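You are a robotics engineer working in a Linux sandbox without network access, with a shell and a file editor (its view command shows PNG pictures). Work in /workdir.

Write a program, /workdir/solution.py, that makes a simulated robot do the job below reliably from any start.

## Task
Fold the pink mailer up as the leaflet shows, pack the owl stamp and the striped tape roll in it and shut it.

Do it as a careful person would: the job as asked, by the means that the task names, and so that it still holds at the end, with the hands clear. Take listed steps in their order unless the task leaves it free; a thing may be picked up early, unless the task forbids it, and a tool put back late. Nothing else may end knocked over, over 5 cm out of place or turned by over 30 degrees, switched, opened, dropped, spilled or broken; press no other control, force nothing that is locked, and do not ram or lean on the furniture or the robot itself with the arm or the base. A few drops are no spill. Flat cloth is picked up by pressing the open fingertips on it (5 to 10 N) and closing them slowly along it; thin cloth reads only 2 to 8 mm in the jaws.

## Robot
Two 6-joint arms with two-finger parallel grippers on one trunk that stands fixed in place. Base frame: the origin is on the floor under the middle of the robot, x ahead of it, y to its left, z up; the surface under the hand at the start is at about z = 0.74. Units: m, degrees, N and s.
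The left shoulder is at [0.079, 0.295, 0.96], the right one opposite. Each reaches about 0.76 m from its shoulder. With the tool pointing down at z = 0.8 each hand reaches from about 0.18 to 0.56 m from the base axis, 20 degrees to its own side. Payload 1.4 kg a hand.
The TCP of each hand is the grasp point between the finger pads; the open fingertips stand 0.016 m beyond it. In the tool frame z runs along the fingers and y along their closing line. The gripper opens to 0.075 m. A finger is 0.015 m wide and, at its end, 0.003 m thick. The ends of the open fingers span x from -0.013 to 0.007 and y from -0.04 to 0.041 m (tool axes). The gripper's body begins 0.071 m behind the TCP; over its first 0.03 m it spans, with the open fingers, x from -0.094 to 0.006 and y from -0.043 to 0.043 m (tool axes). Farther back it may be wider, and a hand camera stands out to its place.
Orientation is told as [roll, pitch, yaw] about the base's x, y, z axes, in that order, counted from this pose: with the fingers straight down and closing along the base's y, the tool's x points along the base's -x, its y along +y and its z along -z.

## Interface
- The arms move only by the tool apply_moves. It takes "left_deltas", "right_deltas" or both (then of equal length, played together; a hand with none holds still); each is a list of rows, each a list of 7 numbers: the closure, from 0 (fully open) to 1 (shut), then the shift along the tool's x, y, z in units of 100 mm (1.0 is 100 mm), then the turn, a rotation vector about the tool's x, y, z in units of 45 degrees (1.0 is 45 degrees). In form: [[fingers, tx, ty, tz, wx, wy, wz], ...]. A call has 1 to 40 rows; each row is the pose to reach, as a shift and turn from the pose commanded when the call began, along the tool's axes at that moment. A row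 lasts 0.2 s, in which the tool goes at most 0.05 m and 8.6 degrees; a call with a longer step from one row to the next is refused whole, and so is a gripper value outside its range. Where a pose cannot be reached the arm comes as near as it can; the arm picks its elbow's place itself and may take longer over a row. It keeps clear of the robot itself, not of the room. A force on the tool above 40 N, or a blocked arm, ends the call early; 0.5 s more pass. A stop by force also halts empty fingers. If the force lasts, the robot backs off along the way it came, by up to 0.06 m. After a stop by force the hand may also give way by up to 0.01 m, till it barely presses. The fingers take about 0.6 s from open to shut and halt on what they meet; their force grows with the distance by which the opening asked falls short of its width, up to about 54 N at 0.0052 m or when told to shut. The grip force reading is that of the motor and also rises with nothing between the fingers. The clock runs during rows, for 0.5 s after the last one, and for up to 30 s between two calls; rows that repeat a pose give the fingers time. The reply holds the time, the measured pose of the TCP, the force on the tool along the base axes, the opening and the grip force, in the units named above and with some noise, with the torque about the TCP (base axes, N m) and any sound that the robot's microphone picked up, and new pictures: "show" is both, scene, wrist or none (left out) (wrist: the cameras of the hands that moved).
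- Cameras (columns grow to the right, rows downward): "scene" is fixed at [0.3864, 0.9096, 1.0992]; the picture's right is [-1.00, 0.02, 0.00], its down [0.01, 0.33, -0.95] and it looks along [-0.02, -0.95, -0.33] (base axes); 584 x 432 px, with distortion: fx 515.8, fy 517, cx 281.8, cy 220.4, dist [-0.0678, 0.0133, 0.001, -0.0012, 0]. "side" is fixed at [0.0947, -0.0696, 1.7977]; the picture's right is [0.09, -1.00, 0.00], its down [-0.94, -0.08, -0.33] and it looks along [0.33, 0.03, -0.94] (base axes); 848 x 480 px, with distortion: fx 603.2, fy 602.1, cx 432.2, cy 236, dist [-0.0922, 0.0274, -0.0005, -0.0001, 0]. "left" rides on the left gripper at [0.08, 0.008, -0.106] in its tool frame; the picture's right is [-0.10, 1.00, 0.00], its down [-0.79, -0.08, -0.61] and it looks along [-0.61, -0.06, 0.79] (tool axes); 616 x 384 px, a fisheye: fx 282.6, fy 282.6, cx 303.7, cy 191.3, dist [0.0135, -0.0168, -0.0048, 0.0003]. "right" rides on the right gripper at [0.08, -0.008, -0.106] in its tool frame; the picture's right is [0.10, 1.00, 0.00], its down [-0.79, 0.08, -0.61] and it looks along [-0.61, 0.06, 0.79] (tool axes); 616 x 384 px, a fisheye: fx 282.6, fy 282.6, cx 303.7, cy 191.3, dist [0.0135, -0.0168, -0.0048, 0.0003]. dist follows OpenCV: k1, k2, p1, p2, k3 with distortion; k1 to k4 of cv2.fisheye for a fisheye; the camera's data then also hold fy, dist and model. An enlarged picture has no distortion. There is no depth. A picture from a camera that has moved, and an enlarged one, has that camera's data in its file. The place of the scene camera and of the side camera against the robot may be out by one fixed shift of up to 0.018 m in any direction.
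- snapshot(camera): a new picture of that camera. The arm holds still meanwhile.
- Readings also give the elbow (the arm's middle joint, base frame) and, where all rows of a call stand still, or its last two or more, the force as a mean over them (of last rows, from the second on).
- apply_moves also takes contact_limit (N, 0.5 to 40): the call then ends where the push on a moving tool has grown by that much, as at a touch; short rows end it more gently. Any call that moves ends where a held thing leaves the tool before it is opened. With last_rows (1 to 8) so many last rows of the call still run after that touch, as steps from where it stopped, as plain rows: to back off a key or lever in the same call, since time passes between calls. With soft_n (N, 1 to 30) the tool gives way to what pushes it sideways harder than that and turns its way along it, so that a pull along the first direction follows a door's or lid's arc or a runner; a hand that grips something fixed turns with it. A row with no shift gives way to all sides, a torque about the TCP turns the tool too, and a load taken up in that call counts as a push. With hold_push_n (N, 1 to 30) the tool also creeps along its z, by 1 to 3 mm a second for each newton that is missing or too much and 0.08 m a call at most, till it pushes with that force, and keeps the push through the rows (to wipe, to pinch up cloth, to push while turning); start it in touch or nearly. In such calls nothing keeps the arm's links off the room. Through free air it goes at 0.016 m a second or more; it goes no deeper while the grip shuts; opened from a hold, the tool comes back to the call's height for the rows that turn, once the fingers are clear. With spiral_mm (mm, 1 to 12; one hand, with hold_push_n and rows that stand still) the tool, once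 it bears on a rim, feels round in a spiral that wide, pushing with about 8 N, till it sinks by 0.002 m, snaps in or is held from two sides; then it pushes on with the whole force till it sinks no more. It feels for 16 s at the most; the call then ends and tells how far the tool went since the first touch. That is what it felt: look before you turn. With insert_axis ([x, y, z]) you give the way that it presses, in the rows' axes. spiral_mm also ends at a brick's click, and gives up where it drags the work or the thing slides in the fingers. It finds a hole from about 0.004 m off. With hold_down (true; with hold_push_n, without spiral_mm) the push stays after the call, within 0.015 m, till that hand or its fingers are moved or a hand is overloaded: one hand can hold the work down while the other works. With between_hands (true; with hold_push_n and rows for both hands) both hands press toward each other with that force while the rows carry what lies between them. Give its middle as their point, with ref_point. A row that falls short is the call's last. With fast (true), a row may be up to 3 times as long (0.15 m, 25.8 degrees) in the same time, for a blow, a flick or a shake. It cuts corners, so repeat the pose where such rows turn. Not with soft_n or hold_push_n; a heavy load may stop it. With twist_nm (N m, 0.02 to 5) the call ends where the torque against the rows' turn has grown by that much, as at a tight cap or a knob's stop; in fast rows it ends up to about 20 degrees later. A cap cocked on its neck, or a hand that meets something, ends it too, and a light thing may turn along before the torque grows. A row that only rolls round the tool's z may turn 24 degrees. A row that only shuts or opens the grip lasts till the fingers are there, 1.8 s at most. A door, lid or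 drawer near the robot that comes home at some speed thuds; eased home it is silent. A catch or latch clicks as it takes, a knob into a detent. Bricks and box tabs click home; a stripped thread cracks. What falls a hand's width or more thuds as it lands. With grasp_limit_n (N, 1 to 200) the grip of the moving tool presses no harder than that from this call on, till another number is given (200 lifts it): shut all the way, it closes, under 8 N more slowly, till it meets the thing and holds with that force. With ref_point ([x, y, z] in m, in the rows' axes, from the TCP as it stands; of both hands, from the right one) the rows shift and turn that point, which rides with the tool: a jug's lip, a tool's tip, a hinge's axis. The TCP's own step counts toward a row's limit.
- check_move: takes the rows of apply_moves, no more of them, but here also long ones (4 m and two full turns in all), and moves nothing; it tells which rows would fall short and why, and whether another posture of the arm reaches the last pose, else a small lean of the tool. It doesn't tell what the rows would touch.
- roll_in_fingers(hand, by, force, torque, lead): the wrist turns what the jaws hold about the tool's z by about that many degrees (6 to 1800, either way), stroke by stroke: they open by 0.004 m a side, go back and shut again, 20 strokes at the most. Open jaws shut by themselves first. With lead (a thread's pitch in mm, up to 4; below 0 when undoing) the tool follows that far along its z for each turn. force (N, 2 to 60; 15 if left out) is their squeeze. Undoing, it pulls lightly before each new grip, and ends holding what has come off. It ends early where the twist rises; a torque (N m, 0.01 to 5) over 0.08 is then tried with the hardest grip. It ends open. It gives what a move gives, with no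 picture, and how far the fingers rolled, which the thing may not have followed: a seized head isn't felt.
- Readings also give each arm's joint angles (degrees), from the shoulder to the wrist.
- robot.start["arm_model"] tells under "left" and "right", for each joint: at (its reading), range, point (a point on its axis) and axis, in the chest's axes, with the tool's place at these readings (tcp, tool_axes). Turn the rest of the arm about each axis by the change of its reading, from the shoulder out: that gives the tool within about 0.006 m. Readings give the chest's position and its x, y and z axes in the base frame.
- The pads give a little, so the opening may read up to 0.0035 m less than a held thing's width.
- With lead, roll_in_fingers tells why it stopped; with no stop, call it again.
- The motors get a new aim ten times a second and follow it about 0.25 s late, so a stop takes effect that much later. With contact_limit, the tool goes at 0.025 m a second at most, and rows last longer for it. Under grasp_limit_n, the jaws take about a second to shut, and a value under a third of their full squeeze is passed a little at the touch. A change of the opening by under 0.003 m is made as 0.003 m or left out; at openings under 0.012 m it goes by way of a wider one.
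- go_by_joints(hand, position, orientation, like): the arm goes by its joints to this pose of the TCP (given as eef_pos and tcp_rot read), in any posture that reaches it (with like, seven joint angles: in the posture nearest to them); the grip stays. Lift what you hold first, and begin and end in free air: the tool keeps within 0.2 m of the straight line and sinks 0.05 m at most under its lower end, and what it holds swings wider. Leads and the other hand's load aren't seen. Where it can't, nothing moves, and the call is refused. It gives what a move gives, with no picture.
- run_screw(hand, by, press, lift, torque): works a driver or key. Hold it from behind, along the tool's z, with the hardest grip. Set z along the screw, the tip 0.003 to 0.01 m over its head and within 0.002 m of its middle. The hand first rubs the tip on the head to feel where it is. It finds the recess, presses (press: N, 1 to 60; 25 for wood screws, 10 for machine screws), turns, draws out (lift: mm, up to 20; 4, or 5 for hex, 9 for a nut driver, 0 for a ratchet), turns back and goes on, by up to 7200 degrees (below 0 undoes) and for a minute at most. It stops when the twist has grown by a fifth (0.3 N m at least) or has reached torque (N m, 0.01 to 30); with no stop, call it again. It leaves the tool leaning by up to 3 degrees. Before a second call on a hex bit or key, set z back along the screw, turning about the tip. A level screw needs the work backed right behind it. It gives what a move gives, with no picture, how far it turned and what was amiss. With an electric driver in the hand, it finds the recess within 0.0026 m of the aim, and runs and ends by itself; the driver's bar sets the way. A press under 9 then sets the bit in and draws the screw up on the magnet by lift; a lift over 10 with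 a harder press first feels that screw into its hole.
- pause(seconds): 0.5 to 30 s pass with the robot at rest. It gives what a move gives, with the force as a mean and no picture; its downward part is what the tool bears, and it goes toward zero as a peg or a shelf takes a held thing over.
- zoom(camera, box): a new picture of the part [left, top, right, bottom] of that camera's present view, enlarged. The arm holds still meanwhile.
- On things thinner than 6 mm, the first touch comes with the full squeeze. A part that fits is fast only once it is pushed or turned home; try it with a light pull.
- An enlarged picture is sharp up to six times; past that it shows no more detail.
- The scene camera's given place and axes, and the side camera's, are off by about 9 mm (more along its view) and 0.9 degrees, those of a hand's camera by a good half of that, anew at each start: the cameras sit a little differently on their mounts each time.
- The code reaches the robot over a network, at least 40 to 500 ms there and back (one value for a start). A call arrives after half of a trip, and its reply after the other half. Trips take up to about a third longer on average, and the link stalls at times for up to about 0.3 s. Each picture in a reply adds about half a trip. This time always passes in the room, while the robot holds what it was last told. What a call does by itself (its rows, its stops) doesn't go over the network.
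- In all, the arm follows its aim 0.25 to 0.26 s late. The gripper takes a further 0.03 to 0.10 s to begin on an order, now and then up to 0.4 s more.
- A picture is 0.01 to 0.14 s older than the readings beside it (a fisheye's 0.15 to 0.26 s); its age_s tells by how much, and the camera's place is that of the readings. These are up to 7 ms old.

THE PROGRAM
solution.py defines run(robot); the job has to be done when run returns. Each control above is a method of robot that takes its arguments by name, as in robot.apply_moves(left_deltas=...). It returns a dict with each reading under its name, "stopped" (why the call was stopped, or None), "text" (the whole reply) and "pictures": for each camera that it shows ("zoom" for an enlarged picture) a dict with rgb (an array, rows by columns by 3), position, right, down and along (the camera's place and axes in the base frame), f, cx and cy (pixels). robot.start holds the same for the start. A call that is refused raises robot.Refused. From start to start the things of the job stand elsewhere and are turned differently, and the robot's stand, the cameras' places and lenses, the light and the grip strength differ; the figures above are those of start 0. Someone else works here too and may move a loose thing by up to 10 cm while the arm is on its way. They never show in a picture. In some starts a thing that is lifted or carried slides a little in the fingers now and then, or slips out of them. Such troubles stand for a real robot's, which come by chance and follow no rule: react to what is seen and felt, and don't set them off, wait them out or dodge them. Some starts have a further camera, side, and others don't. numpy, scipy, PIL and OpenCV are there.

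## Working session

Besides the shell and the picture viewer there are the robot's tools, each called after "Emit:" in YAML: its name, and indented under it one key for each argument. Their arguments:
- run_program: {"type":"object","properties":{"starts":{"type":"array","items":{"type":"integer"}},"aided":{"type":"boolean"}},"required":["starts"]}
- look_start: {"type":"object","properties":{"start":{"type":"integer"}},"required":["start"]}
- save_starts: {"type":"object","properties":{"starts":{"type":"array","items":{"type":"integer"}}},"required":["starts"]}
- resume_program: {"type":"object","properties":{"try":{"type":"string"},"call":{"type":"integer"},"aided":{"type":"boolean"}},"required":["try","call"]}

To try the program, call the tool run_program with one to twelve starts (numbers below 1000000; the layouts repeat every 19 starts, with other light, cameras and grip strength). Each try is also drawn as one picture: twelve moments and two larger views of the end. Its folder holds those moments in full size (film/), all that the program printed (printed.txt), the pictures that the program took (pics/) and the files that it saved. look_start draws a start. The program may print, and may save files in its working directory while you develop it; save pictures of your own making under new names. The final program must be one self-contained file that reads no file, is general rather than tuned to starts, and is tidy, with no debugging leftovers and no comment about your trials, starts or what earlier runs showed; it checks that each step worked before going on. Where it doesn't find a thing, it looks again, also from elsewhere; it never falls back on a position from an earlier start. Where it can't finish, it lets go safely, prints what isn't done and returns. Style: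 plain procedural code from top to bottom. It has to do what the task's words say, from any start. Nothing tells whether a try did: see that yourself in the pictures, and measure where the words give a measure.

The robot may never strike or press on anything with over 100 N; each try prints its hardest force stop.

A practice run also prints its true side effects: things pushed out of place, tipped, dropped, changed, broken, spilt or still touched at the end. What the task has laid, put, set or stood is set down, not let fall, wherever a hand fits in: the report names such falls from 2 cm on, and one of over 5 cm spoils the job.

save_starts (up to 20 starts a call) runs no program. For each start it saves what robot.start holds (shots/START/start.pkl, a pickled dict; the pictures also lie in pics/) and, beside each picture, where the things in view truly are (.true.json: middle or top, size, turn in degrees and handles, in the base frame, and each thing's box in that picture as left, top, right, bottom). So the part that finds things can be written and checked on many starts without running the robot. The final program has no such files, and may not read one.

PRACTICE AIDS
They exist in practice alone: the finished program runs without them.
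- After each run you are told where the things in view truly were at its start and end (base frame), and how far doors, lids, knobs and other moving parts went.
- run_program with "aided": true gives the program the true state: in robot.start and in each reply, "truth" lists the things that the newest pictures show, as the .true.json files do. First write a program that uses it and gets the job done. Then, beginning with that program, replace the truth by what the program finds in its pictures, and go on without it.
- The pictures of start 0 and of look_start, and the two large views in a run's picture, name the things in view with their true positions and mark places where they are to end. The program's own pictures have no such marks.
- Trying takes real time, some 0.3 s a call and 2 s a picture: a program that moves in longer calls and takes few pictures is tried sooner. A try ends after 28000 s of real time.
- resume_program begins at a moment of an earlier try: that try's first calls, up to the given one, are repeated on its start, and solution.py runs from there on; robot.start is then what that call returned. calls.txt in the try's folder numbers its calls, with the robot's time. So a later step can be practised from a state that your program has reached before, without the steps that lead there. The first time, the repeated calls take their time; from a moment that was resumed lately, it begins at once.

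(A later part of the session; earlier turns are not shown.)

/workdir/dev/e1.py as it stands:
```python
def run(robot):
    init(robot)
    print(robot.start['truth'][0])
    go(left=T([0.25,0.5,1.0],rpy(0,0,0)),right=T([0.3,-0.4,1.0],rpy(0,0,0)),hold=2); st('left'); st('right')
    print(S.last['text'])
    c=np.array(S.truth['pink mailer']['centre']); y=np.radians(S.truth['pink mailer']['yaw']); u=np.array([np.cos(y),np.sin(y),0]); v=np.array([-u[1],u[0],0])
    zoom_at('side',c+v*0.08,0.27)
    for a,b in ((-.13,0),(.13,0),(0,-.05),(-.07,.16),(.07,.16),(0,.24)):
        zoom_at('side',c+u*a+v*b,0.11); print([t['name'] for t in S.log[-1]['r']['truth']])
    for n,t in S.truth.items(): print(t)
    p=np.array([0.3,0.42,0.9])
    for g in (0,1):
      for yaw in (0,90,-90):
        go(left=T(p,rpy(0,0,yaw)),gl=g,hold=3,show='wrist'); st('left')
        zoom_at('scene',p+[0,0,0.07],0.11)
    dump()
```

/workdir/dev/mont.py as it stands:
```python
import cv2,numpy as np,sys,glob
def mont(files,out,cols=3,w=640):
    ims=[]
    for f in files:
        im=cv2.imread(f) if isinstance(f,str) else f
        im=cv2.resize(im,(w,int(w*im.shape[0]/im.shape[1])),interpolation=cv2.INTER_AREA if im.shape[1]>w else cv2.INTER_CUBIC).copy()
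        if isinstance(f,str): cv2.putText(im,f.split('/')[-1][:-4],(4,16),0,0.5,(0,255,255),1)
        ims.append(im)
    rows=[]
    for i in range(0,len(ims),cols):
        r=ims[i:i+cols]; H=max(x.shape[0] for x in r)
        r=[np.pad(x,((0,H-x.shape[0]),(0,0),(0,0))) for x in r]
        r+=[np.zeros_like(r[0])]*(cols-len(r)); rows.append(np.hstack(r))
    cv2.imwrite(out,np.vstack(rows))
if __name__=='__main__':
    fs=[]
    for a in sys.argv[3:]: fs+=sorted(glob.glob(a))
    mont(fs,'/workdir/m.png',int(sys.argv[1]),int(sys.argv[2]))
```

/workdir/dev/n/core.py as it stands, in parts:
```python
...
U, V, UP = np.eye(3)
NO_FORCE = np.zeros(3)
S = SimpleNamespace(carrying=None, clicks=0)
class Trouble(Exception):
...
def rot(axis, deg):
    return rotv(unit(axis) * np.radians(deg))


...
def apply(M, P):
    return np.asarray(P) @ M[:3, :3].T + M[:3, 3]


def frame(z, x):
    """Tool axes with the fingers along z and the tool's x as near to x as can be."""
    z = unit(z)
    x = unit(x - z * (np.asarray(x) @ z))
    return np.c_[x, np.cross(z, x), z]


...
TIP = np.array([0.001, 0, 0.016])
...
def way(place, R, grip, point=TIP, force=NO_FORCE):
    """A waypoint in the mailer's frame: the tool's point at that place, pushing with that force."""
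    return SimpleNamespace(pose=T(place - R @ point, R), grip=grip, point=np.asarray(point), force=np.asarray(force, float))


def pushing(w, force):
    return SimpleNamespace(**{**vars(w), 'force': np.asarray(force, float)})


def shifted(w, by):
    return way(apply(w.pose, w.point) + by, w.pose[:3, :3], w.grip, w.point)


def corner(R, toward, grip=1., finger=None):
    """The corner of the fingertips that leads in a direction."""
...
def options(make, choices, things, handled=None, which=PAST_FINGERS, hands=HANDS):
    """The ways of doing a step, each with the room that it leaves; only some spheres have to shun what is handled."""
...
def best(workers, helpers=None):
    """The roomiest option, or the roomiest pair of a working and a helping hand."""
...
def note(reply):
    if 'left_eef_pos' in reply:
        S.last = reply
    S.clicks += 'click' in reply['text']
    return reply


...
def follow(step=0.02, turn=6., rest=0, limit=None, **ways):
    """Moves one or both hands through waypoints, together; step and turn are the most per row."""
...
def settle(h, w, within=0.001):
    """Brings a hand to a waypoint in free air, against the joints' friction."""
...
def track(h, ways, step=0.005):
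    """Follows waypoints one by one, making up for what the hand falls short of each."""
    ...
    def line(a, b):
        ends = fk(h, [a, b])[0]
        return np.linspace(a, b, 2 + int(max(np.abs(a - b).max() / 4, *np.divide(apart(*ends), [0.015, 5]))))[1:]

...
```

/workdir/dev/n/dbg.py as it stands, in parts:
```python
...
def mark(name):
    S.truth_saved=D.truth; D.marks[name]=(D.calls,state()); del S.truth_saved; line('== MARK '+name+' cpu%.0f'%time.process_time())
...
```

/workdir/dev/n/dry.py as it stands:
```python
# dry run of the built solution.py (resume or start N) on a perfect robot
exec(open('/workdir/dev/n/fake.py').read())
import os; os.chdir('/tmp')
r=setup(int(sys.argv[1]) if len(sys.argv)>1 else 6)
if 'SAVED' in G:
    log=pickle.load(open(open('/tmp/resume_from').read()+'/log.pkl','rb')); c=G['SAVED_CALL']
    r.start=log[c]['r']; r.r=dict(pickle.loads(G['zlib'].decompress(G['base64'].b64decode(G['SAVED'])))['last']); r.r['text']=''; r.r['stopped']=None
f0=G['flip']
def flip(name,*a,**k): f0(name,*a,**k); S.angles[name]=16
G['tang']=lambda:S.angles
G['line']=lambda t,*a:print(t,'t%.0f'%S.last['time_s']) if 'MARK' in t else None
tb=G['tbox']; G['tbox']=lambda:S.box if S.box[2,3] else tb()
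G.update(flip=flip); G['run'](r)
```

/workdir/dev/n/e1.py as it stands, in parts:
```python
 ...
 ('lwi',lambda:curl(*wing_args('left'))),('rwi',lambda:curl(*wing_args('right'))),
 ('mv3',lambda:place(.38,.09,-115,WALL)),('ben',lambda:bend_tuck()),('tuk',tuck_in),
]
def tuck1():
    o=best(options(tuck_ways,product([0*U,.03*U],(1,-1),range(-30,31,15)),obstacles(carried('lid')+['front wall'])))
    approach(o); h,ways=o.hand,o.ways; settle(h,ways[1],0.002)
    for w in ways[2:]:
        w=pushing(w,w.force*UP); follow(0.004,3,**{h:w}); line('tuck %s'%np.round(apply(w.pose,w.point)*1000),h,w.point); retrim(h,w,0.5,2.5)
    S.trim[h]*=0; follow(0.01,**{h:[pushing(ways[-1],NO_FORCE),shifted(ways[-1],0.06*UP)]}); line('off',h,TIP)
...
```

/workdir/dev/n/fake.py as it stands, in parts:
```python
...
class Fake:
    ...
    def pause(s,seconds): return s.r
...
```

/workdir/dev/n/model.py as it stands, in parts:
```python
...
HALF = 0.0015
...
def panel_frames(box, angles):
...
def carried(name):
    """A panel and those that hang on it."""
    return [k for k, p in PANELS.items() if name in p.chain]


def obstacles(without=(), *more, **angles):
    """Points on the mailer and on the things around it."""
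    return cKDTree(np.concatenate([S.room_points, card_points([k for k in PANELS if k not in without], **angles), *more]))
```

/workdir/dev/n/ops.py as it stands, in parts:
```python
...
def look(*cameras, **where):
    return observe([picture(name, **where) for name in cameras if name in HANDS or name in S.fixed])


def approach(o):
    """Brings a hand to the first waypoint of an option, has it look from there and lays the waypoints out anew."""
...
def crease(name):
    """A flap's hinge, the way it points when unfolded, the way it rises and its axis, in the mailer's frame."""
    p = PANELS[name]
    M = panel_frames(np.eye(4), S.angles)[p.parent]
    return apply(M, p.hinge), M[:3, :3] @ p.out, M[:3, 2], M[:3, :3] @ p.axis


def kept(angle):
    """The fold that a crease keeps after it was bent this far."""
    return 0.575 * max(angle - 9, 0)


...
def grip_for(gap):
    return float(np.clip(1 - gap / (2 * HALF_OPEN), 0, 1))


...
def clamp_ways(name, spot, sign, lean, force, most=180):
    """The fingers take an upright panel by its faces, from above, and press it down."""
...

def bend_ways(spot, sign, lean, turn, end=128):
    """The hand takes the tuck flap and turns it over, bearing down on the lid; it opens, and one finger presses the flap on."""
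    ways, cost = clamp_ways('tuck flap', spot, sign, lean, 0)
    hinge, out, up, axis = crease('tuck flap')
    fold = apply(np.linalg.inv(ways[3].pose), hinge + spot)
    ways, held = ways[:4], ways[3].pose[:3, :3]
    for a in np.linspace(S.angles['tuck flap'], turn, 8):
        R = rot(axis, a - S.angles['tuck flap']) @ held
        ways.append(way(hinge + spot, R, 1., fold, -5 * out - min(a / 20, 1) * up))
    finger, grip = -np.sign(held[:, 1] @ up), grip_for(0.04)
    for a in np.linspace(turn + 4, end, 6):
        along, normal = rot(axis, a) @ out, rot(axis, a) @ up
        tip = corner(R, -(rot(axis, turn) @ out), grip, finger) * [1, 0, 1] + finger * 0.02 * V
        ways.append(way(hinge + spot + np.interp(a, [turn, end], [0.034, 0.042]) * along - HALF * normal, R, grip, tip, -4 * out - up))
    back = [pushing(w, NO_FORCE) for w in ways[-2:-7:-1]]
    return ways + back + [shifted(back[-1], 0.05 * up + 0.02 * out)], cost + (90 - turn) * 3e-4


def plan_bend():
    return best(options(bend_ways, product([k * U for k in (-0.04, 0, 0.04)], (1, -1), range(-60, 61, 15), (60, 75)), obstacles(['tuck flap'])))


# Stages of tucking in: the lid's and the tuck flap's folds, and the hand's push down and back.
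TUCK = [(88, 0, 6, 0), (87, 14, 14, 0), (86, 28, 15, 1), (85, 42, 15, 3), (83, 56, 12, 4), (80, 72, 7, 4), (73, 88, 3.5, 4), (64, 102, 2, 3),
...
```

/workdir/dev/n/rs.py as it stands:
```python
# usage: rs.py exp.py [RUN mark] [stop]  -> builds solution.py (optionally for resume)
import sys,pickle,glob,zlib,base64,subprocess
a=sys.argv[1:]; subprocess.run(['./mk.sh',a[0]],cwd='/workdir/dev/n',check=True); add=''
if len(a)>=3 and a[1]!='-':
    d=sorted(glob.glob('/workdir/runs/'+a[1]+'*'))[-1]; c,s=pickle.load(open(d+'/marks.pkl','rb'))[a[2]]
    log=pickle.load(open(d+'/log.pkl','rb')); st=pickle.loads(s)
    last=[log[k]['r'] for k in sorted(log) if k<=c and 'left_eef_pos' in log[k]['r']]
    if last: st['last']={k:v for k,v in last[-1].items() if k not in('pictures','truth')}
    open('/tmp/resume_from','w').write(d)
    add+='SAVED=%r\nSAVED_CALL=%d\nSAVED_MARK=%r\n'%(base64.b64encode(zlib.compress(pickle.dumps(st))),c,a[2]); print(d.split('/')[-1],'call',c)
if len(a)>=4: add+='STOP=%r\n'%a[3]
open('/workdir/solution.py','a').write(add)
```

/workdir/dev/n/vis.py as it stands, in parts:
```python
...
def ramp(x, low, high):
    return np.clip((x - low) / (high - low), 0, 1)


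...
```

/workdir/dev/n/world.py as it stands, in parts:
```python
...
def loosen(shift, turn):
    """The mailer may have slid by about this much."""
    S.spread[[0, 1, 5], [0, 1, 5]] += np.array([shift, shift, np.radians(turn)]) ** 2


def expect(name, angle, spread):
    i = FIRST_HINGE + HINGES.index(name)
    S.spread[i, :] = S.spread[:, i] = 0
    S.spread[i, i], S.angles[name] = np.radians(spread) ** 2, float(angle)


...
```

```bash
cd /workdir/dev/n; python3 - <<'E'
s=open('ops.py').read()
i=s.index('# Stages of tucking in:')
s=s[:i]+'''def bend_tuck():
    o = plan_bend()
    approach(o)
    h, ways = o.hand, o.ways
    settle(h, ways[1], 0.002)
    follow(0.005, rest=1, **{h: ways[2:4]})
    line('clamped', h, TIP)  #D
    for w in ways[4:18]:
        follow(0.004, 3, **{h: w})
        line('bend %s' % np.round(apply(w.pose, w.point) * 1000), h, w.point)  #D
    note(S.robot.pause(seconds=20))
    line('waited', h, w.point)  #D
    follow(0.008, **{h: ways[18:]})
    expect('tuck flap', kept(128), 8)
    look(h, 'scene')
'''
open('ops.py','w').write(s)
s=open('e1.py').read()
i=s.index('def tuck1')
s=s[:i].replace(",('tuk',tuck_in)","")
open('e1.py','w').write(s)
E
python3 rs.py e1.py 042 mv3; python3 dry.py 2>&1 | tail -22
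```

```text
042_start6 call 514
  go right room 25/25 [43 38 62 51 79 -19] bend_ways [0 0 0] 1 -30 75
== MARK ben cpu1 t1093
```

Emit:
resume_program:
  try: "042_start6"
  call: 514
  aided: true

```text
start 6: the program ran to its end; ended at 1120 s after 23 calls; force stops 0; side effects: mailer flap is still touched; picture: runs/047_start6/film.png
truly, at the start (base frame, m): pink mailer middle [0.419, 0.116, 0.741], turned -105.0 degrees; owl stamp middle [0.41, -0.171, 0.753], turned 165.0 degrees; pink mailer inside top [0.423, 0.115, 0.743], turned -105.0 degrees; striped tape roll middle [0.383, -0.249, 0.753], turned -20.0 degrees; order tray middle [0.397, -0.209, 0.744], turned 160.0 degrees; pink mailer right inner wall middle [0.371, -0.067, 0.741], turned to -0.0 degrees (shut 90.0, open 0.0); pink mailer right wall top middle [0.38, -0.034, 0.741], turned to -0.0 degrees (shut 90.0, open 0.0); pink mailer front wall middle [0.339, 0.137, 0.741], turned to 0.0 degrees (shut 90.0, open 0.0); pink mailer right outer wall middle [0.388, 0.0, 0.741], turned to -0.0 degrees (shut 90.0, open 0.0); pink mailer right front ear middle [0.313, 0.032, 0.741], turned to -0.0 degrees (shut 90.0, open 0.0); pink mailer left front ear middle [0.367, 0.24, 0.741], turned to -0.0 degrees (shut 90.0, open 0.0); pink mailer right back ear middle [0.471, -0.009, 0.741], turned to 0.0 degrees (shut 90.0, open 0.0); pink mailer left outer wall middle [0.449, 0.232, 0.741], turned to -0.0 degrees (shut 90.0, open 0.0); pink mailer right lid wing middle [0.552, -0.023, 0.741], turned to 0.0 degrees (shut 90.0, open 0.0); pink mailer left wall top middle [0.458, 0.266, 0.741], turned to -0.0 degrees (shut 90.0, open 0.0); pink mailer back wall middle [0.499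, 0.095, 0.741], turned to -0.0 degrees (shut 90.0, open 0.0)
truly, at the end (base frame, m): pink mailer middle [0.356, 0.095, 0.753], turned -113.0 degrees; owl stamp middle [0.418, -0.156, 0.753], turned 163.0 degrees; pink mailer inside top [0.359, 0.093, 0.755], turned -113.0 degrees; striped tape roll middle [0.388, -0.232, 0.753], turned -22.0 degrees; pink mailer tuck flap middle [0.339, 0.102, 0.93], turned to 55.6 degrees (shut 90.0, open 0.0); pink mailer lid middle [0.376, 0.086, 0.873], turned to 2.8 degrees (shut 90.0, open 0.0); pink mailer right lid wing middle [0.326, 0.025, 0.867], turned to 93.4 degrees (shut 90.0, open 0.0); pink mailer left lid wing middle [0.385, 0.164, 0.867], turned to 93.1 degrees (shut 90.0, open 0.0); pink mailer right wall top middle [0.31, 0.022, 0.814], turned to 94.3 degrees (shut 90.0, open 0.0); pink mailer left wall top middle [0.377, 0.178, 0.814], turned to 90.0 degrees (shut 90.0, open 0.0); pink mailer front wall middle [0.304, 0.117, 0.772], turned to 90.2 degrees (shut 90.0, open 0.0); pink mailer back wall middle [0.395, 0.078, 0.795], turned to 90.6 degrees (shut 90.0, open 0.0); pink mailer right inner wall middle [0.318, 0.022, 0.784], turned to 85.0 degrees (shut 90.0, open 0.0); pink mailer right outer wall middle [0.315, 0.016, 0.784], turned to 89.6 degrees (shut 90.0, open 0.0); pink mailer right front ear middle [0.291, 0.03, 0.776], turned to 89.5 degrees (shut 90.0, open 0.0); pink mailer left inner wall middle [0.381, 0.172, 0.784], turned to 89.3 degrees (shut 90.0, open 0.0)
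truly, parts that move: pink mailer right inner wall turns from 90 (shut) to 0 (open) degrees: -0 at the start, -0 to 85 on the way, 85 at the end; pink mailer right wall top turns from 90 (shut) to 0 (open) degrees: -0 at the start, -0 to 94.4 on the way, 94.3 at the end; pink mailer front wall turns from 90 (shut) to 0 (open) degrees: 0 at the start, 0 to 90.2 on the way, 90.2 at the end; pink mailer right outer wall turns from 90 (shut) to 0 (open) degrees: -0 at the start, -0 to 89.6 on the way, 89.6 at the end; pink mailer right front ear turns from 90 (shut) to 0 (open) degrees: -0 at the start, -0 to 89.5 on the way, 89.5 at the end; pink mailer left front ear turns from 90 (shut) to 0 (open) degrees: -0 at the start, -0 to 89.5 on the way, 89.5 at the end; pink mailer right back ear turns from 90 (shut) to 0 (open) degrees: 0 at the start, 0 to 0 on the way, 0 at the end; pink mailer left outer wall turns from 90 (shut) to 0 (open) degrees: -0 at the start, -0 to 89.6 on the way, 89.6 at the end
  go right room 25/25 [43 38 62 51 79 -19] bend_ways [0 0 0] 1 -30 75
516 see right 0.65  t1068 box 370,93,-114,0 fw=90.2 bw=90.4 tf=0.5 lfe=89.5 lbe=89.6 low=89.6 lwt=90.1 liw=89.3 llw=93.2 rfe=89.5 rbe=89.5 row=89.6 rwt=94.4 riw=84.9 rlw=93.4
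519 clamped t1074 r[0.1 50.7 199.8] F[-0.3 0.7 1.7] o2.1 box 369,94,-114,0 tf=-0.1
520 bend [0 51 163] t1076 r[2.6 51.1 164.6] F[-0.2 0.5 -3.2] o2.1 box 368,93,-114,0 l=0.6
521 bend [0 51 163] t1078 r[3.2 46 165.8] F[-0.3 1.6 -3.6] o2.1 box 368,93,-114,0 l=3.4 tf=6.3
522 bend [0 51 163] t1079 r[3.9 42.7 165.1] F[-0.8 2.7 -3.8] o2.1 box 367,93,-113,0 l=5.6 tf=13.8
523 bend [0 51 163] t1081 r[4.5 42.9 165.3] F[-0.9 2.6 -3.9] o2.1 box 366,92,-113,1 l=6.4 tf=25
524 bend [0 51 163] t1082 r[4.7 42.4 164.3] F[-1.3 3 -3.6] o2.1 box 365,92,-112,1 tf=35.8
525 bend [0 51 163] t1084 r[5 43.2 164.4] F[-1.2 2.9 -3.4] o2.1 box 365,91,-112,2 tf=47.5
526 bend [0 51 163] t1086 r[4.8 44.7 164.1] F[-1.1 2.6 -2.4] o2.1 box 365,91,-112,3 tf=58.8
527 bend [0 51 163] t1087 r[5.8 45.6 163.3] F[-1 2.3 -1] o2.1 box 366,91,-112,3 tf=69.8
528 bend [0 17 171] t1089 r[10.7 16.6 173.1] F[-1.6 1.6 -0] o40.7 box 366,90,-112,0 tf=63.4
529 bend [0 15 166] t1090 r[11 14.6 172] F[-1.9 1.8 -0.5] o40.7 box 366,90,-112,0 l=7.6
530 bend [0 14 159] t1091 r[10.4 12.6 169.4] F[-2.1 2.1 -1.3] o40.7 box 366,90,-112,0 l=8.3 tf=66.5
531 bend [0 13 152] t1093 r[10.3 13.5 167.9] F[-1.8 1.8 -2.4] o40.7 box 366,90,-112,0 tf=68.9
532 bend [0 15 145] t1094 r[10.5 13.7 166.2] F[-2.2 2.3 -3.4] o40.9 box 366,90,-112,0 tf=71.4
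533 bend [0 17 139] t1095 r[10.1 13.9 159.8] F[-2.6 3.1 -3.8] o40.9 box 366,90,-112,0 l=7.8 tf=88.3
534 waited t1116 r[10 14.1 159] F[-2.5 3 -3.6] o40.7 box 366,90,-112,0 tf=91
   box moved [3.9 -13.6] 1.0
537 see right,scene 0.24  t1119 box 356,95,-113,13 l=2.8 tf=55.6
537 == MARK ben cpu1 t1119 box 356,95,-113,13 fw=90.2 bw=90.6 l=2.8 tf=55.6 lfe=89.5 lbe=89.6 low=89.6 lwt=90 liw=89.3 llw=93.1 rfe=89.5 rbe=89.5 row=89.6 rwt=94.3 riw=85 rlw=93.4
```

```bash
cd /workdir; ls runs/047*/ runs/047*/film; python3 dev/mont.py 2 800 'runs/047*/v537*'
```

```text
runs/047_start6/:
calls.txt
film
film.png
log.pkl
marks.pkl
pics
printed.txt
solution.py
v516_right.jpg
v537_right.jpg
v537_scene.jpg

runs/047_start6/film:
00_1065s.png
01_1065s.png
02_1065s.png
03_1065s.png
04_1065s.png
05_1065s.png
06_1120s.png
07_1120s.png
08_1120s.png
09_1120s.png
10_1120s.png
11_1120s.png
```

View /workdir/m.png

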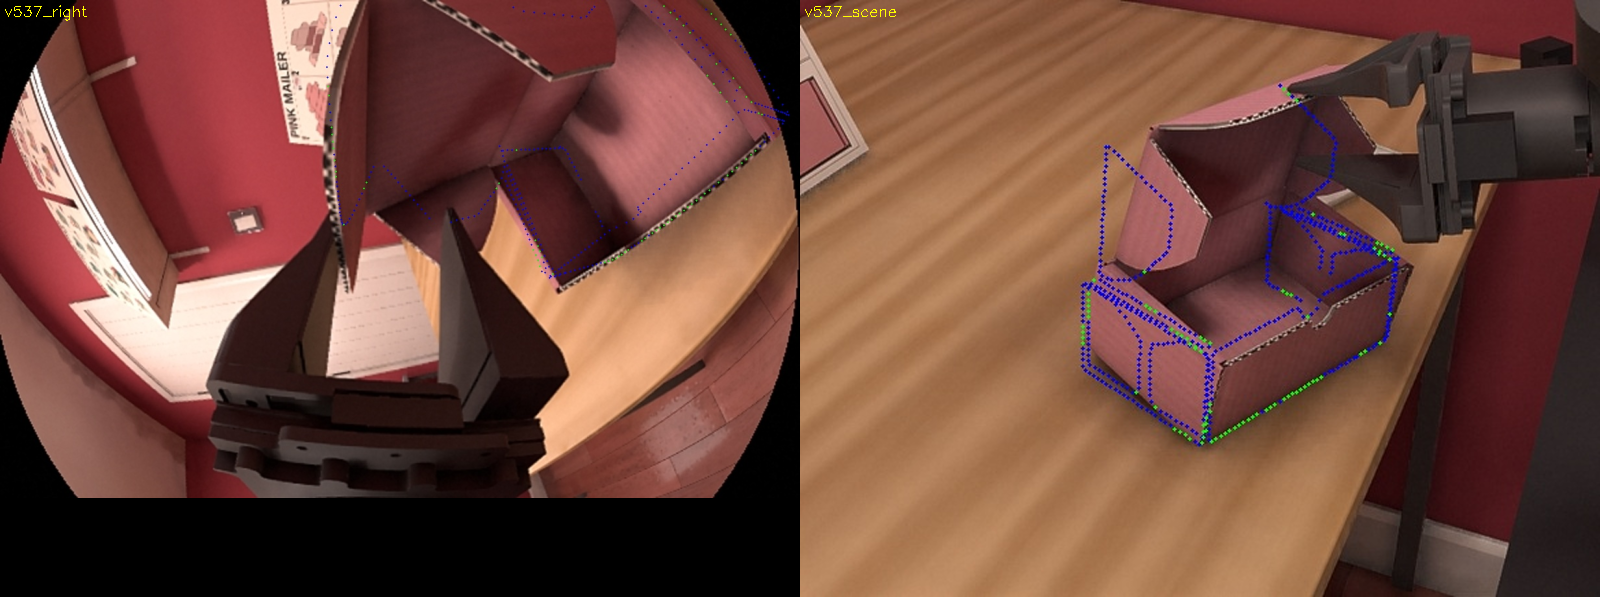

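```bash
cd /workdir/dev/n; python3 - <<'E'
s=open('ops.py').read()
i=s.index('def bend_ways'); j=s.index('def plan_bend')
s=s[:i]+'''def bend_ways(spot, sign, lean, turn, end=122):
    """The hand takes the tuck flap and turns it over, bearing down on the lid; it opens, and one finger presses the flap on."""
    ways, cost = clamp_ways('tuck flap', spot, sign, lean, 0)
    hinge, out, up, axis = crease('tuck flap')
    fold = apply(np.linalg.inv(ways[3].pose), hinge + spot)
    ways, held = ways[:4], ways[3].pose[:3, :3]
    for a in np.linspace(S.angles['tuck flap'], turn, 8):
        R = rot(axis, a - S.angles['tuck flap']) @ held
        ways.append(way(hinge + spot + 0.004 * ramp(a, 0, 20) * up, R, 1., fold, -5 * out - 1.5 * ramp(a, 0, 20) * up))
    finger = -np.sign(held[:, 1] @ up)

    def on_flap(a, gap, force):
        along, normal = rot(axis, a) @ out, rot(axis, a) @ up
        tip = corner(R, -(rot(axis, turn) @ out), grip_for(gap), finger) * [1, 0, 1] + finger * gap / 2 * V
        return way(hinge + spot + 0.015 * up + 0.039 * along - HALF * normal, R, grip_for(gap), tip, force * (-out - 0.3 * up))

    ways += [on_flap(a, 0.04, 4.5) for a in np.linspace(turn + 2, end + 9, 7)]
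    ways += [on_flap(a, 0.04, force) for a, force in ((end - 10, 3), (end - 30, 1.5))] + [on_flap(55, 0.07, 0)]
    return ways + [shifted(ways[-1], 0.012 * out - 0.045 * R[:, 2])], cost + (90 - turn) * 3e-4


'''+s[j:]
i=s.index('def bend_tuck')
s=s[:i]+'''def bend_tuck():
    o = plan_bend()
    approach(o)
    h, ways = o.hand, o.ways
    settle(h, ways[1], 0.002)
    follow(0.005, rest=1, **{h: ways[2:4]})
    follow(0.004, 3, **{h: ways[4:12]})
    line('turned', h, ways[11].point)  #D
    track(h, ways[12:19])
    note(S.robot.pause(seconds=20))
    line('waited', h, ways[18].point)  #D
    S.trim[h] *= 0
    follow(0.008, **{h: ways[19:]})
    expect('tuck flap', kept(128), 8)
    look(h, 'scene')
'''
open('ops.py','w').write(s)
E
python3 rs.py e1.py 042 mv3; python3 dry.py 2>&1 | tail -22
```

```text
042_start6 call 514
  go right room 23/23 [43 38 62 51 79 -19] bend_ways [0 0 0] 1 -30 75
== MARK ben cpu1 t1090
```

Emit:
resume_program:
  try: "042_start6"
  call: 514
  aided: true

```text
start 6: the program ran to its end; ended at 1117 s after 17 calls; force stops 0; side effects: none; picture: runs/048_start6/film.png
truly, at the start (base frame, m): pink mailer middle [0.419, 0.116, 0.741], turned -105.0 degrees; owl stamp middle [0.41, -0.171, 0.753], turned 165.0 degrees; pink mailer inside top [0.423, 0.115, 0.743], turned -105.0 degrees; striped tape roll middle [0.383, -0.249, 0.753], turned -20.0 degrees; order tray middle [0.397, -0.209, 0.744], turned 160.0 degrees; pink mailer right inner wall middle [0.371, -0.067, 0.741], turned to -0.0 degrees (shut 90.0, open 0.0); pink mailer right wall top middle [0.38, -0.034, 0.741], turned to -0.0 degrees (shut 90.0, open 0.0); pink mailer front wall middle [0.339, 0.137, 0.741], turned to 0.0 degrees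 (shut 90.0, open 0.0); pink mailer right outer wall middle [0.388, 0.0, 0.741], turned to -0.0 degrees (shut 90.0, open 0.0); pink mailer right front ear middle [0.313, 0.032, 0.741], turned to -0.0 degrees (shut 90.0, open 0.0); pink mailer left front ear middle [0.367, 0.24, 0.741], turned to -0.0 degrees (shut 90.0, open 0.0); pink mailer right back ear middle [0.471, -0.009, 0.741], turned to 0.0 degrees (shut 90.0, open 0.0); pink mailer left outer wall middle [0.449, 0.232, 0.741], turned to -0.0 degrees (shut 90.0, open 0.0); pink mailer right lid wing middle [0.552, -0.023, 0.741], turned to 0.0 degrees (shut 90.0, open 0.0); pink mailer left wall top middle [0.458, 0.266, 0.741], turned to -0.0 degrees (shut 90.0, open 0.0); pink mailer back wall middle [0.499, 0.095, 0.741], turned to -0.0 degrees (shut 90.0, open 0.0)
truly, at the end (base frame, m): pink mailer middle [0.384, 0.096, 0.741], turned -112.0 degrees; owl stamp middle [0.418, -0.156, 0.753], turned 163.0 degrees; pink mailer inside top [0.388, 0.094, 0.743], turned -112.0 degrees; striped tape roll middle [0.388, -0.232, 0.753], turned -22.0 degrees; pink mailer tuck flap middle [0.39, 0.093, 0.909], turned to 66.6 degrees (shut 90.0, open 0.0); pink mailer right lid wing middle [0.373, 0.018, 0.85], turned to 93.3 degrees (shut 90.0, open 0.0); pink mailer lid middle [0.423, 0.08, 0.854], turned to 8.3 degrees (shut 90.0, open 0.0); pink mailer right wall top middle [0.352, 0.017, 0.804], turned to 94.2 degrees (shut 90.0, open 0.0); pink mailer front wall middle [0.336, 0.115, 0.773], turned to 90.2 degrees (shut 90.0, open 0.0); pink mailer left lid wing middle [0.43, 0.158, 0.85], turned to 93.1 degrees (shut 90.0, open 0.0); pink mailer right front ear middle [0.325, 0.028, 0.771], turned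 to 89.5 degrees (shut 90.0, open 0.0); pink mailer right inner wall middle [0.353, 0.02, 0.773], turned to 85.1 degrees (shut 90.0, open 0.0); pink mailer right outer wall middle [0.35, 0.014, 0.773], turned to 89.6 degrees (shut 90.0, open 0.0); pink mailer left wall top middle [0.416, 0.174, 0.805], turned to 90.0 degrees (shut 90.0, open 0.0); pink mailer back wall middle [0.431, 0.076, 0.773], turned to 91.1 degrees (shut 90.0, open 0.0); pink mailer left inner wall middle [0.415, 0.171, 0.774], turned to 89.4 degrees (shut 90.0, open 0.0)
truly, parts that move: pink mailer right inner wall turns from 90 (shut) to 0 (open) degrees: -0 at the start, -0 to 85.1 on the way, 85.1 at the end; pink mailer right wall top turns from 90 (shut) to 0 (open) degrees: -0 at the start, -0 to 94.4 on the way, 94.2 at the end; pink mailer front wall turns from 90 (shut) to 0 (open) degrees: 0 at the start, 0 to 90.2 on the way, 90.2 at the end; pink mailer right outer wall turns from 90 (shut) to 0 (open) degrees: -0 at the start, -0 to 89.6 on the way, 89.6 at the end; pink mailer right front ear turns from 90 (shut) to 0 (open) degrees: -0 at the start, -0 to 89.5 on the way, 89.5 at the end; pink mailer left front ear turns from 90 (shut) to 0 (open) degrees: -0 at the start, -0 to 89.5 on the way, 89.5 at the end; pink mailer right back ear turns from 90 (shut) to 0 (open) degrees: 0 at the start, 0 to 89.5 on the way, 89.5 at the end; pink mailer left outer wall turns from 90 (shut) to 0 (open) degrees: -0 at the start, -0 to 89.6 on the way, 89.6 at the end
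  go right room 23/23 [43 38 62 51 79 -19] bend_ways [0 0 0] 1 -30 75
516 see right 0.66  t1068 box 370,93,-114,0 fw=90.2 bw=90.4 tf=0.5 lfe=89.5 lbe=89.6 low=89.6 lwt=90.1 liw=89.3 llw=93.2 rfe=89.5 rbe=89.5 row=89.6 rwt=94.4 riw=84.9 rlw=93.4
520 turned t1082 r[9.4 43.4 162.1] F[-1.3 2.4 -0.6] o2.1 box 371,86,-112,0 l=8.2 tf=64.8
521 t [0 -2 173] t1084 r[14.7 0.6 171.5] F[-1.4 1 -0] o40.5 box 371,86,-112,0 bw=91.2 l=13.6 tf=58
522 t [0 -3 167] t1085 r[7.8 -1.3 169.3] F[-2.5 1.3 -0.2] o40.5 box 374,91,-112,0 l=14.9 tf=59.1
523 t [0 -3 161] t1087 r[2.7 -3.2 166.4] F[-2.6 1.5 -1.3] o40.5 box 378,95,-112,0 l=16.4 tf=60.4
524 t [0 -2 155] t1088 r[-0.5 -3.4 162.1] F[-2.6 1.8 -2.4] o40.7 box 381,97,-112,0 l=18.3 tf=63.4
525 t [0 -1 149] t1089 r[-0.9 -3 154] F[-2.9 2.6 -3.1] o40.7 box 382,97,-112,0 l=19.1 tf=78.7
526 t [0 2 144] t1090 r[-0.6 -1.1 143.8] F[-3.2 3.5 -3.1] o40.7 box 382,97,-112,0 tf=95.8
527 t [0 6 139] t1092 r[-0.9 3.6 138.4] F[-3.2 3.8 -2.9] o40.7 box 383,97,-112,0 tf=109.2
528 waited t1112 r[-0.9 4.4 137.1] F[-3 3.5 -2.7] o40.7 box 383,97,-112,0 tf=111.9
   box moved [-8.4 11.6] 2.0
531 see right,scene 0.75  t1116 box 384,96,-112,0 l=8.3 tf=66.6
531 == MARK ben cpu1 t1116 box 384,96,-112,0 fw=90.2 bw=91.1 l=8.3 tf=66.6 lfe=89.5 lbe=89.6 low=89.6 lwt=90 liw=89.4 llw=93.1 rfe=89.5 rbe=89.5 row=89.6 rwt=94.2 riw=85.1 rlw=93.3
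```

```bash
cd /workdir/dev/n; cat >> ops.py <<'E'


def on_lid(lid, tuck, name, v):
    """A point on the outside of the lid or of the tuck flap, with the lid this far over from upright."""
    return apply(panel_frames(np.eye(4), {**S.angles, 'lid': lid + 90 - S.angles['back wall'], 'tuck flap': tuck})[name], v * V)


def close_ways(spot, sign, lean, stage):
    """One fingertip brings the lid down by the tuck flap; the other lands on the lid, and both pinch them into a roof and lead it in."""
    upright, ways = frame(rot(V, lean) @ -UP, sign * U), []
    rear = np.sign(upright[:, 1] @ V)
    lid, tuck = S.angles['lid'] + S.angles['back wall'] - 90, S.angles['tuck flap']

    def tips(place, tilt, gap, down, finger):
        R = rot(U, tilt) @ upright
        return way(place + spot, R, grip_for(gap), [corner(upright, -UP)[0], finger * gap / 2, 0.016], -down * UP)

    if stage == 0:
        for a, more, down in ((lid, 0, 0), (lid + 7, 8, 1.5), (25, 14, 2), (34, 15, 2), (43, 15, 2)):
            ways.append(tips(on_lid(a, tuck + more, 'tuck flap', 0.2555), -8, 0.074, down, -rear))
        return [shifted(ways[0], 0.035 * UP), shifted(ways[0], 0.008 * UP), *ways], abs(lean) * 1e-4
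    for a, t, down in [*[(a, t, 2.5) for a, t in np.linspace((lid + 1, tuck), (50, 119), 6)], (56, 118, 2.5), (61, 116, 2.5), (65, 114, 2.5)]:
        front = on_lid(a, t, 'tuck flap', 0.2555)
        span = on_lid(a, t, 'lid', 0.1615) - front
        ways.append(tips(front, np.degrees(np.arctan2(span @ UP, span @ V)), min(0.075, np.linalg.norm(span)), down, -rear))
    for a, tilt in ((68, -5), (76, -12), (84, -12), (90, -12)):
        ways.append(tips(on_lid(a, 0, 'lid', 0.1615), tilt, 0.07, 5, rear))
    return ways, abs(lean) * 1e-4


def whole_close_ways(spot, sign, lean):
    first, cost = close_ways(spot, sign, lean, 0)
    kept_angles, S.angles = S.angles, {**S.angles, 'lid': 43, 'tuck flap': S.angles['tuck flap'] + 15}
    second, S.angles = close_ways(spot, sign, lean, 1)[0], kept_angles
    return first + second, cost


def plan_close():
    return best(options(whole_close_ways, product([k * U for k in (-0.03, 0, 0.03)], (1, -1), range(-30, 31, 15)), obstacles(carried('lid') + ['front wall'])))


def close_lid():
    o = plan_close()
    approach(o)
    h, ways = o.hand, o.ways
    settle(h, ways[1], 0.002)
    track(h, ways[2:7], 0.004)
    expect('lid', 43, 5)
    expect('tuck flap', 82, 8)
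    loosen(0.005, 2)
    look(h, 'scene')
    ways = close_ways(*o.again.args, 1)[0]
    track(h, ways[:6], 0.004)
    look(h, 'scene')
    track(h, ways[6:], 0.004)
    S.trim[h] *= 0
    follow(rest=2, **{h: pushing(ways[-1], -10 * UP)})
    line('pressed', h, ways[-1].point)  #D
    follow(0.01, **{h: [pushing(ways[-1], NO_FORCE), shifted(ways[-1], 0.06 * UP)]})
    line('off', h, TIP)  #D
    expect('lid', 90, 6)
    expect('tuck flap', 90, 6)
    look(h, 'scene')
E
sed -i "s/('ben',lambda:bend_tuck())/('ben',lambda:bend_tuck()),('clo',lambda:close_lid())/" e1.py
python3 rs.py e1.py 048 ben; python3 dry.py 2>&1 | tail -22
```

```text
048_start6 call 531
  go right room 50/50 [40 37 70 48 71 -20] whole_close_ways [0.03 0 0] 1 30
== MARK clo cpu1 t1148
```

Emit:
resume_program:
  try: "048_start6"
  call: 531
  aided: true

```text
start 6: the program ran to its end; ended at 1152 s after 21 calls; force stops 0; side effects: mailer lid is still touched; mailer flap is still touched; picture: runs/049_start6/film.png
truly, at the start (base frame, m): pink mailer middle [0.419, 0.116, 0.741], turned -105.0 degrees; owl stamp middle [0.41, -0.171, 0.753], turned 165.0 degrees; pink mailer inside top [0.423, 0.115, 0.743], turned -105.0 degrees; striped tape roll middle [0.383, -0.249, 0.753], turned -20.0 degrees; order tray middle [0.397, -0.209, 0.744], turned 160.0 degrees; pink mailer right inner wall middle [0.371, -0.067, 0.741], turned to -0.0 degrees (shut 90.0, open 0.0); pink mailer right wall top middle [0.38, -0.034, 0.741], turned to -0.0 degrees (shut 90.0, open 0.0); pink mailer front wall middle [0.339, 0.137, 0.741], turned to 0.0 degrees (shut 90.0, open 0.0); pink mailer right outer wall middle [0.388, 0.0, 0.741], turned to -0.0 degrees (shut 90.0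, open 0.0); pink mailer right front ear middle [0.313, 0.032, 0.741], turned to -0.0 degrees (shut 90.0, open 0.0); pink mailer left front ear middle [0.367, 0.24, 0.741], turned to -0.0 degrees (shut 90.0, open 0.0); pink mailer right back ear middle [0.471, -0.009, 0.741], turned to 0.0 degrees (shut 90.0, open 0.0); pink mailer left outer wall middle [0.449, 0.232, 0.741], turned to -0.0 degrees (shut 90.0, open 0.0); pink mailer right lid wing middle [0.552, -0.023, 0.741], turned to 0.0 degrees (shut 90.0, open 0.0); pink mailer left wall top middle [0.458, 0.266, 0.741], turned to -0.0 degrees (shut 90.0, open 0.0); pink mailer back wall middle [0.499, 0.095, 0.741], turned to -0.0 degrees (shut 90.0, open 0.0)
truly, at the end (base frame, m): pink mailer middle [0.327, 0.146, 0.742], turned -136.0 degrees; owl stamp middle [0.418, -0.156, 0.753], turned 163.0 degrees; pink mailer inside top [0.33, 0.143, 0.743], turned -136.0 degrees; striped tape roll middle [0.388, -0.232, 0.753], turned -22.0 degrees; pink mailer lid middle [0.349, 0.123, 0.851], turned to 21.1 degrees (shut 90.0, open 0.0); pink mailer right lid wing middle [0.28, 0.086, 0.842], turned to 93.2 degrees (shut 90.0, open 0.0); pink mailer tuck flap middle [0.317, 0.157, 0.902], turned to 56.6 degrees (shut 90.0, open 0.0); pink mailer right wall top middle [0.266, 0.086, 0.804], turned to 94.1 degrees (shut 90.0, open 0.0); pink mailer right inner wall middle [0.269, 0.089, 0.773], turned to 85.3 degrees (shut 90.0, open 0.0); pink mailer back wall middle [0.363, 0.109, 0.773], turned to 91.2 degrees (shut 90.0, open 0.0); pink mailer right outer wall middle [0.264, 0.084, 0.773], turned to 89.6 degrees (shut 90.0, open 0.0); pink mailer front wall middle [0.291, 0.183, 0.773], turned to 90.2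 degrees (shut 90.0, open 0.0); pink mailer left lid wing middle [0.388, 0.192, 0.842], turned to 93.0 degrees (shut 90.0, open 0.0); pink mailer left wall top middle [0.388, 0.205, 0.805], turned to 89.8 degrees (shut 90.0, open 0.0); pink mailer left outer wall middle [0.391, 0.208, 0.773], turned to 89.6 degrees (shut 90.0, open 0.0); pink mailer left front ear middle [0.368, 0.226, 0.772], turned to 89.4 degrees (shut 90.0, open 0.0)
truly, parts that move: pink mailer right inner wall turns from 90 (shut) to 0 (open) degrees: -0 at the start, -0 to 85.3 on the way, 85.3 at the end; pink mailer right wall top turns from 90 (shut) to 0 (open) degrees: -0 at the start, -0 to 94.4 on the way, 94.1 at the end; pink mailer front wall turns from 90 (shut) to 0 (open) degrees: 0 at the start, 0 to 90.2 on the way, 90.2 at the end; pink mailer right outer wall turns from 90 (shut) to 0 (open) degrees: -0 at the start, -0 to 89.6 on the way, 89.6 at the end; pink mailer right front ear turns from 90 (shut) to 0 (open) degrees: -0 at the start, -0 to -0 on the way, -0 at the end; pink mailer left front ear turns from 90 (shut) to 0 (open) degrees: -0 at the start, -0 to 89.5 on the way, 89.4 at the end; pink mailer right back ear turns from 90 (shut) to 0 (open) degrees: 0 at the start, 0 to 0 on the way, 0 at the end; pink mailer left outer wall turns from 90 (shut) to 0 (open) degrees: -0 at the start, -0 to 89.6 on the way, 89.6 at the end
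  go right room 50/50 [40 37 70 48 71 -20] whole_close_ways [0.03 0 0] 1 30
533 see right 0.98  t1122 box 384,96,-112,0 fw=90.2 bw=91.1 l=8.3 tf=66.6 lfe=89.5 lbe=89.6 low=89.6 lwt=90 liw=89.4 llw=93.1 rfe=89.5 rbe=89.5 row=89.6 rwt=94.2 riw=85.1 rlw=93.3
537 t [30 -3 175] t1128 r[29.9 -2.4 177.6] F[-0.3 1 1.3] o74.3 box 384,96,-112,0
538 t [30 -17 161] t1130 r[29.8 -14.3 161.3] F[0.2 0.9 0.2] o74.3 box 383,95,-112,0 l=12.9 tf=79.4
539 t [30 -31 144] t1132 r[30.2 -29.5 144.1] F[0.1 0.6 -0.3] o74.3 box 383,95,-112,1 l=19.9 tf=89.8
540 t [30 -43 130] t1134 r[34.9 -41.5 126.3] F[-0.3 0.3 0] o74.3 box 375,98,-114,0 l=9.5 tf=66.5
541 t [30 -52 114] t1136 r[31.4 -49.6 116.3] F[-1.1 0 -1.2] o74.3 box 367,103,-116,0
   box moved [-0.1 -18.4] 4.0
543 see right,scene 0.74  t1136 box 367,103,-116,0
544 t [30 -10 171] t1139 r[30.3 -10.4 157.8] F[-1.2 0.5 0.5] o75.0 box 317,134,-119,30 l=5 tf=63.1
545 t [30 -24 154] t1141 r[32 -26 151] F[-0.8 1.1 0.6] o75.0 box 316,135,-119,25 bw=90.6
546 t [30 -33 136] t1142 r[32.2 -35.8 136.7] F[-0.6 1.1 0.8] o72.0 box 314,135,-119,20 tf=64.5
547 t [30 -37 118] t1144 r[32.1 -39.3 119.4] F[-0.2 0.9 1] o63.9 box 313,136,-119,17 tf=65.6
548 t [30 -37 102] t1145 r[30.9 -41 107.3] F[-1.1 1.1 -0.5] o58.2 box 312,137,-119,12 l=6 tf=67
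549 t [30 -34 87] t1146 r[25.7 -33.3 102.2] F[-3.1 1.3 -4.7] o52.4 box 326,137,-127,9 l=9.2 tf=72
   box moved [-12.6 -51.8] 11.0
551 see right,scene 0.27  t1146 box 326,137,-127,9
552 t [30 -37 78] t1152 r[22.3 -24.8 94] F[-2.6 -1.1 -6.4] o52.9 box 327,146,-136,0 bw=91.2 l=21.1 tf=56.6
TROUBLE the right hand is held up
```

```bash
cd /workdir/dev/n; python3 - <<'E'
s=open('ops.py').read()
i=s.index('def close_ways')
s=s[:i]+'''def close_ways(spot, sign, lean, reach):
    """One fingertip presses the tuck flap down; the other meets the lid, and both pinch them into a roof and lead it in."""
    upright, ways = frame(rot(V, lean) @ -UP, sign * U), []
    rear = np.sign(upright[:, 1] @ V)
    lid, tuck = S.angles['lid'] + S.angles['back wall'] - 90, S.angles['tuck flap']

    def tips(place, tilt, gap, down, finger):
        R = rot(U, tilt) @ upright
        return way(place + spot, R, grip_for(gap), [corner(upright, -UP)[0], finger * gap / 2, 0.016], -down * UP)

    stages = [(lid, tuck, 0), (lid + 4, tuck + 12, 1.5), (18, 92, 2.5), (20, 105, 3), (21, 116, 3), (23, 127, 3), (31, 128, 3), (39, 128, 2.5),
              (47, 127, 2.5), (54, 123, 2.5), (60, 118, 2.5), (65, 113, 2.5)]
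    for a, t, down in stages:
        front = on_lid(a, t, 'tuck flap', 0.2535)
        span = on_lid(a, t, 'lid', 0.2135 - reach) - front
        tilt, gap = np.degrees(np.arctan2(span @ UP, span @ V)), np.linalg.norm(span) + 0.012 * ramp(t, 105, 80)
        ways.append(tips(front, max(tilt, -14), min(0.075, gap), down, -rear))
    for a, share in ((68, 0.7), (76, 0.4), (84, 0.1), (90, 0)):
        ways.append(tips(on_lid(a, 0, 'lid', 0.2135 - reach), tilt * share, 0.072, 5, rear))
    return [shifted(ways[0], 0.035 * UP), shifted(ways[0], 0.008 * UP), *ways], abs(lean) * 1e-4


def plan_close():
    return best(options(close_ways, product([k * U for k in (-0.015, 0, 0.015)], (1, -1), range(-30, 31, 15), [0.045]), obstacles(carried('lid') + ['front wall'])))


def close_lid():
    o = plan_close()
    approach(o)
    h, ways = o.hand, o.ways
    settle(h, ways[1], 0.002)
    track(h, ways[2:8], 0.004)
    mark('pinched')  #D
    track(h, ways[8:], 0.004)
    S.trim[h] *= 0
    follow(rest=2, **{h: pushing(ways[-1], -10 * UP)})
    line('pressed', h, ways[-1].point)  #D
    follow(0.01, **{h: [pushing(ways[-1], NO_FORCE), shifted(ways[-1], 0.06 * UP)]})
    line('off', h, TIP)  #D
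    expect('lid', 90, 6)
    expect('tuck flap', 90, 6)
    look(h, 'scene')
'''
open('ops.py','w').write(s)
E
python3 rs.py e1.py 048 ben; python3 dry.py 2>&1 | tail -22
```

```text
048_start6 call 531
  go right room 47/47 [39 45 59 54 65 -19] close_ways [0.015 0 0] 1 30 0.045
== MARK pinched cpu1 t1130
== MARK clo cpu1 t1146
```

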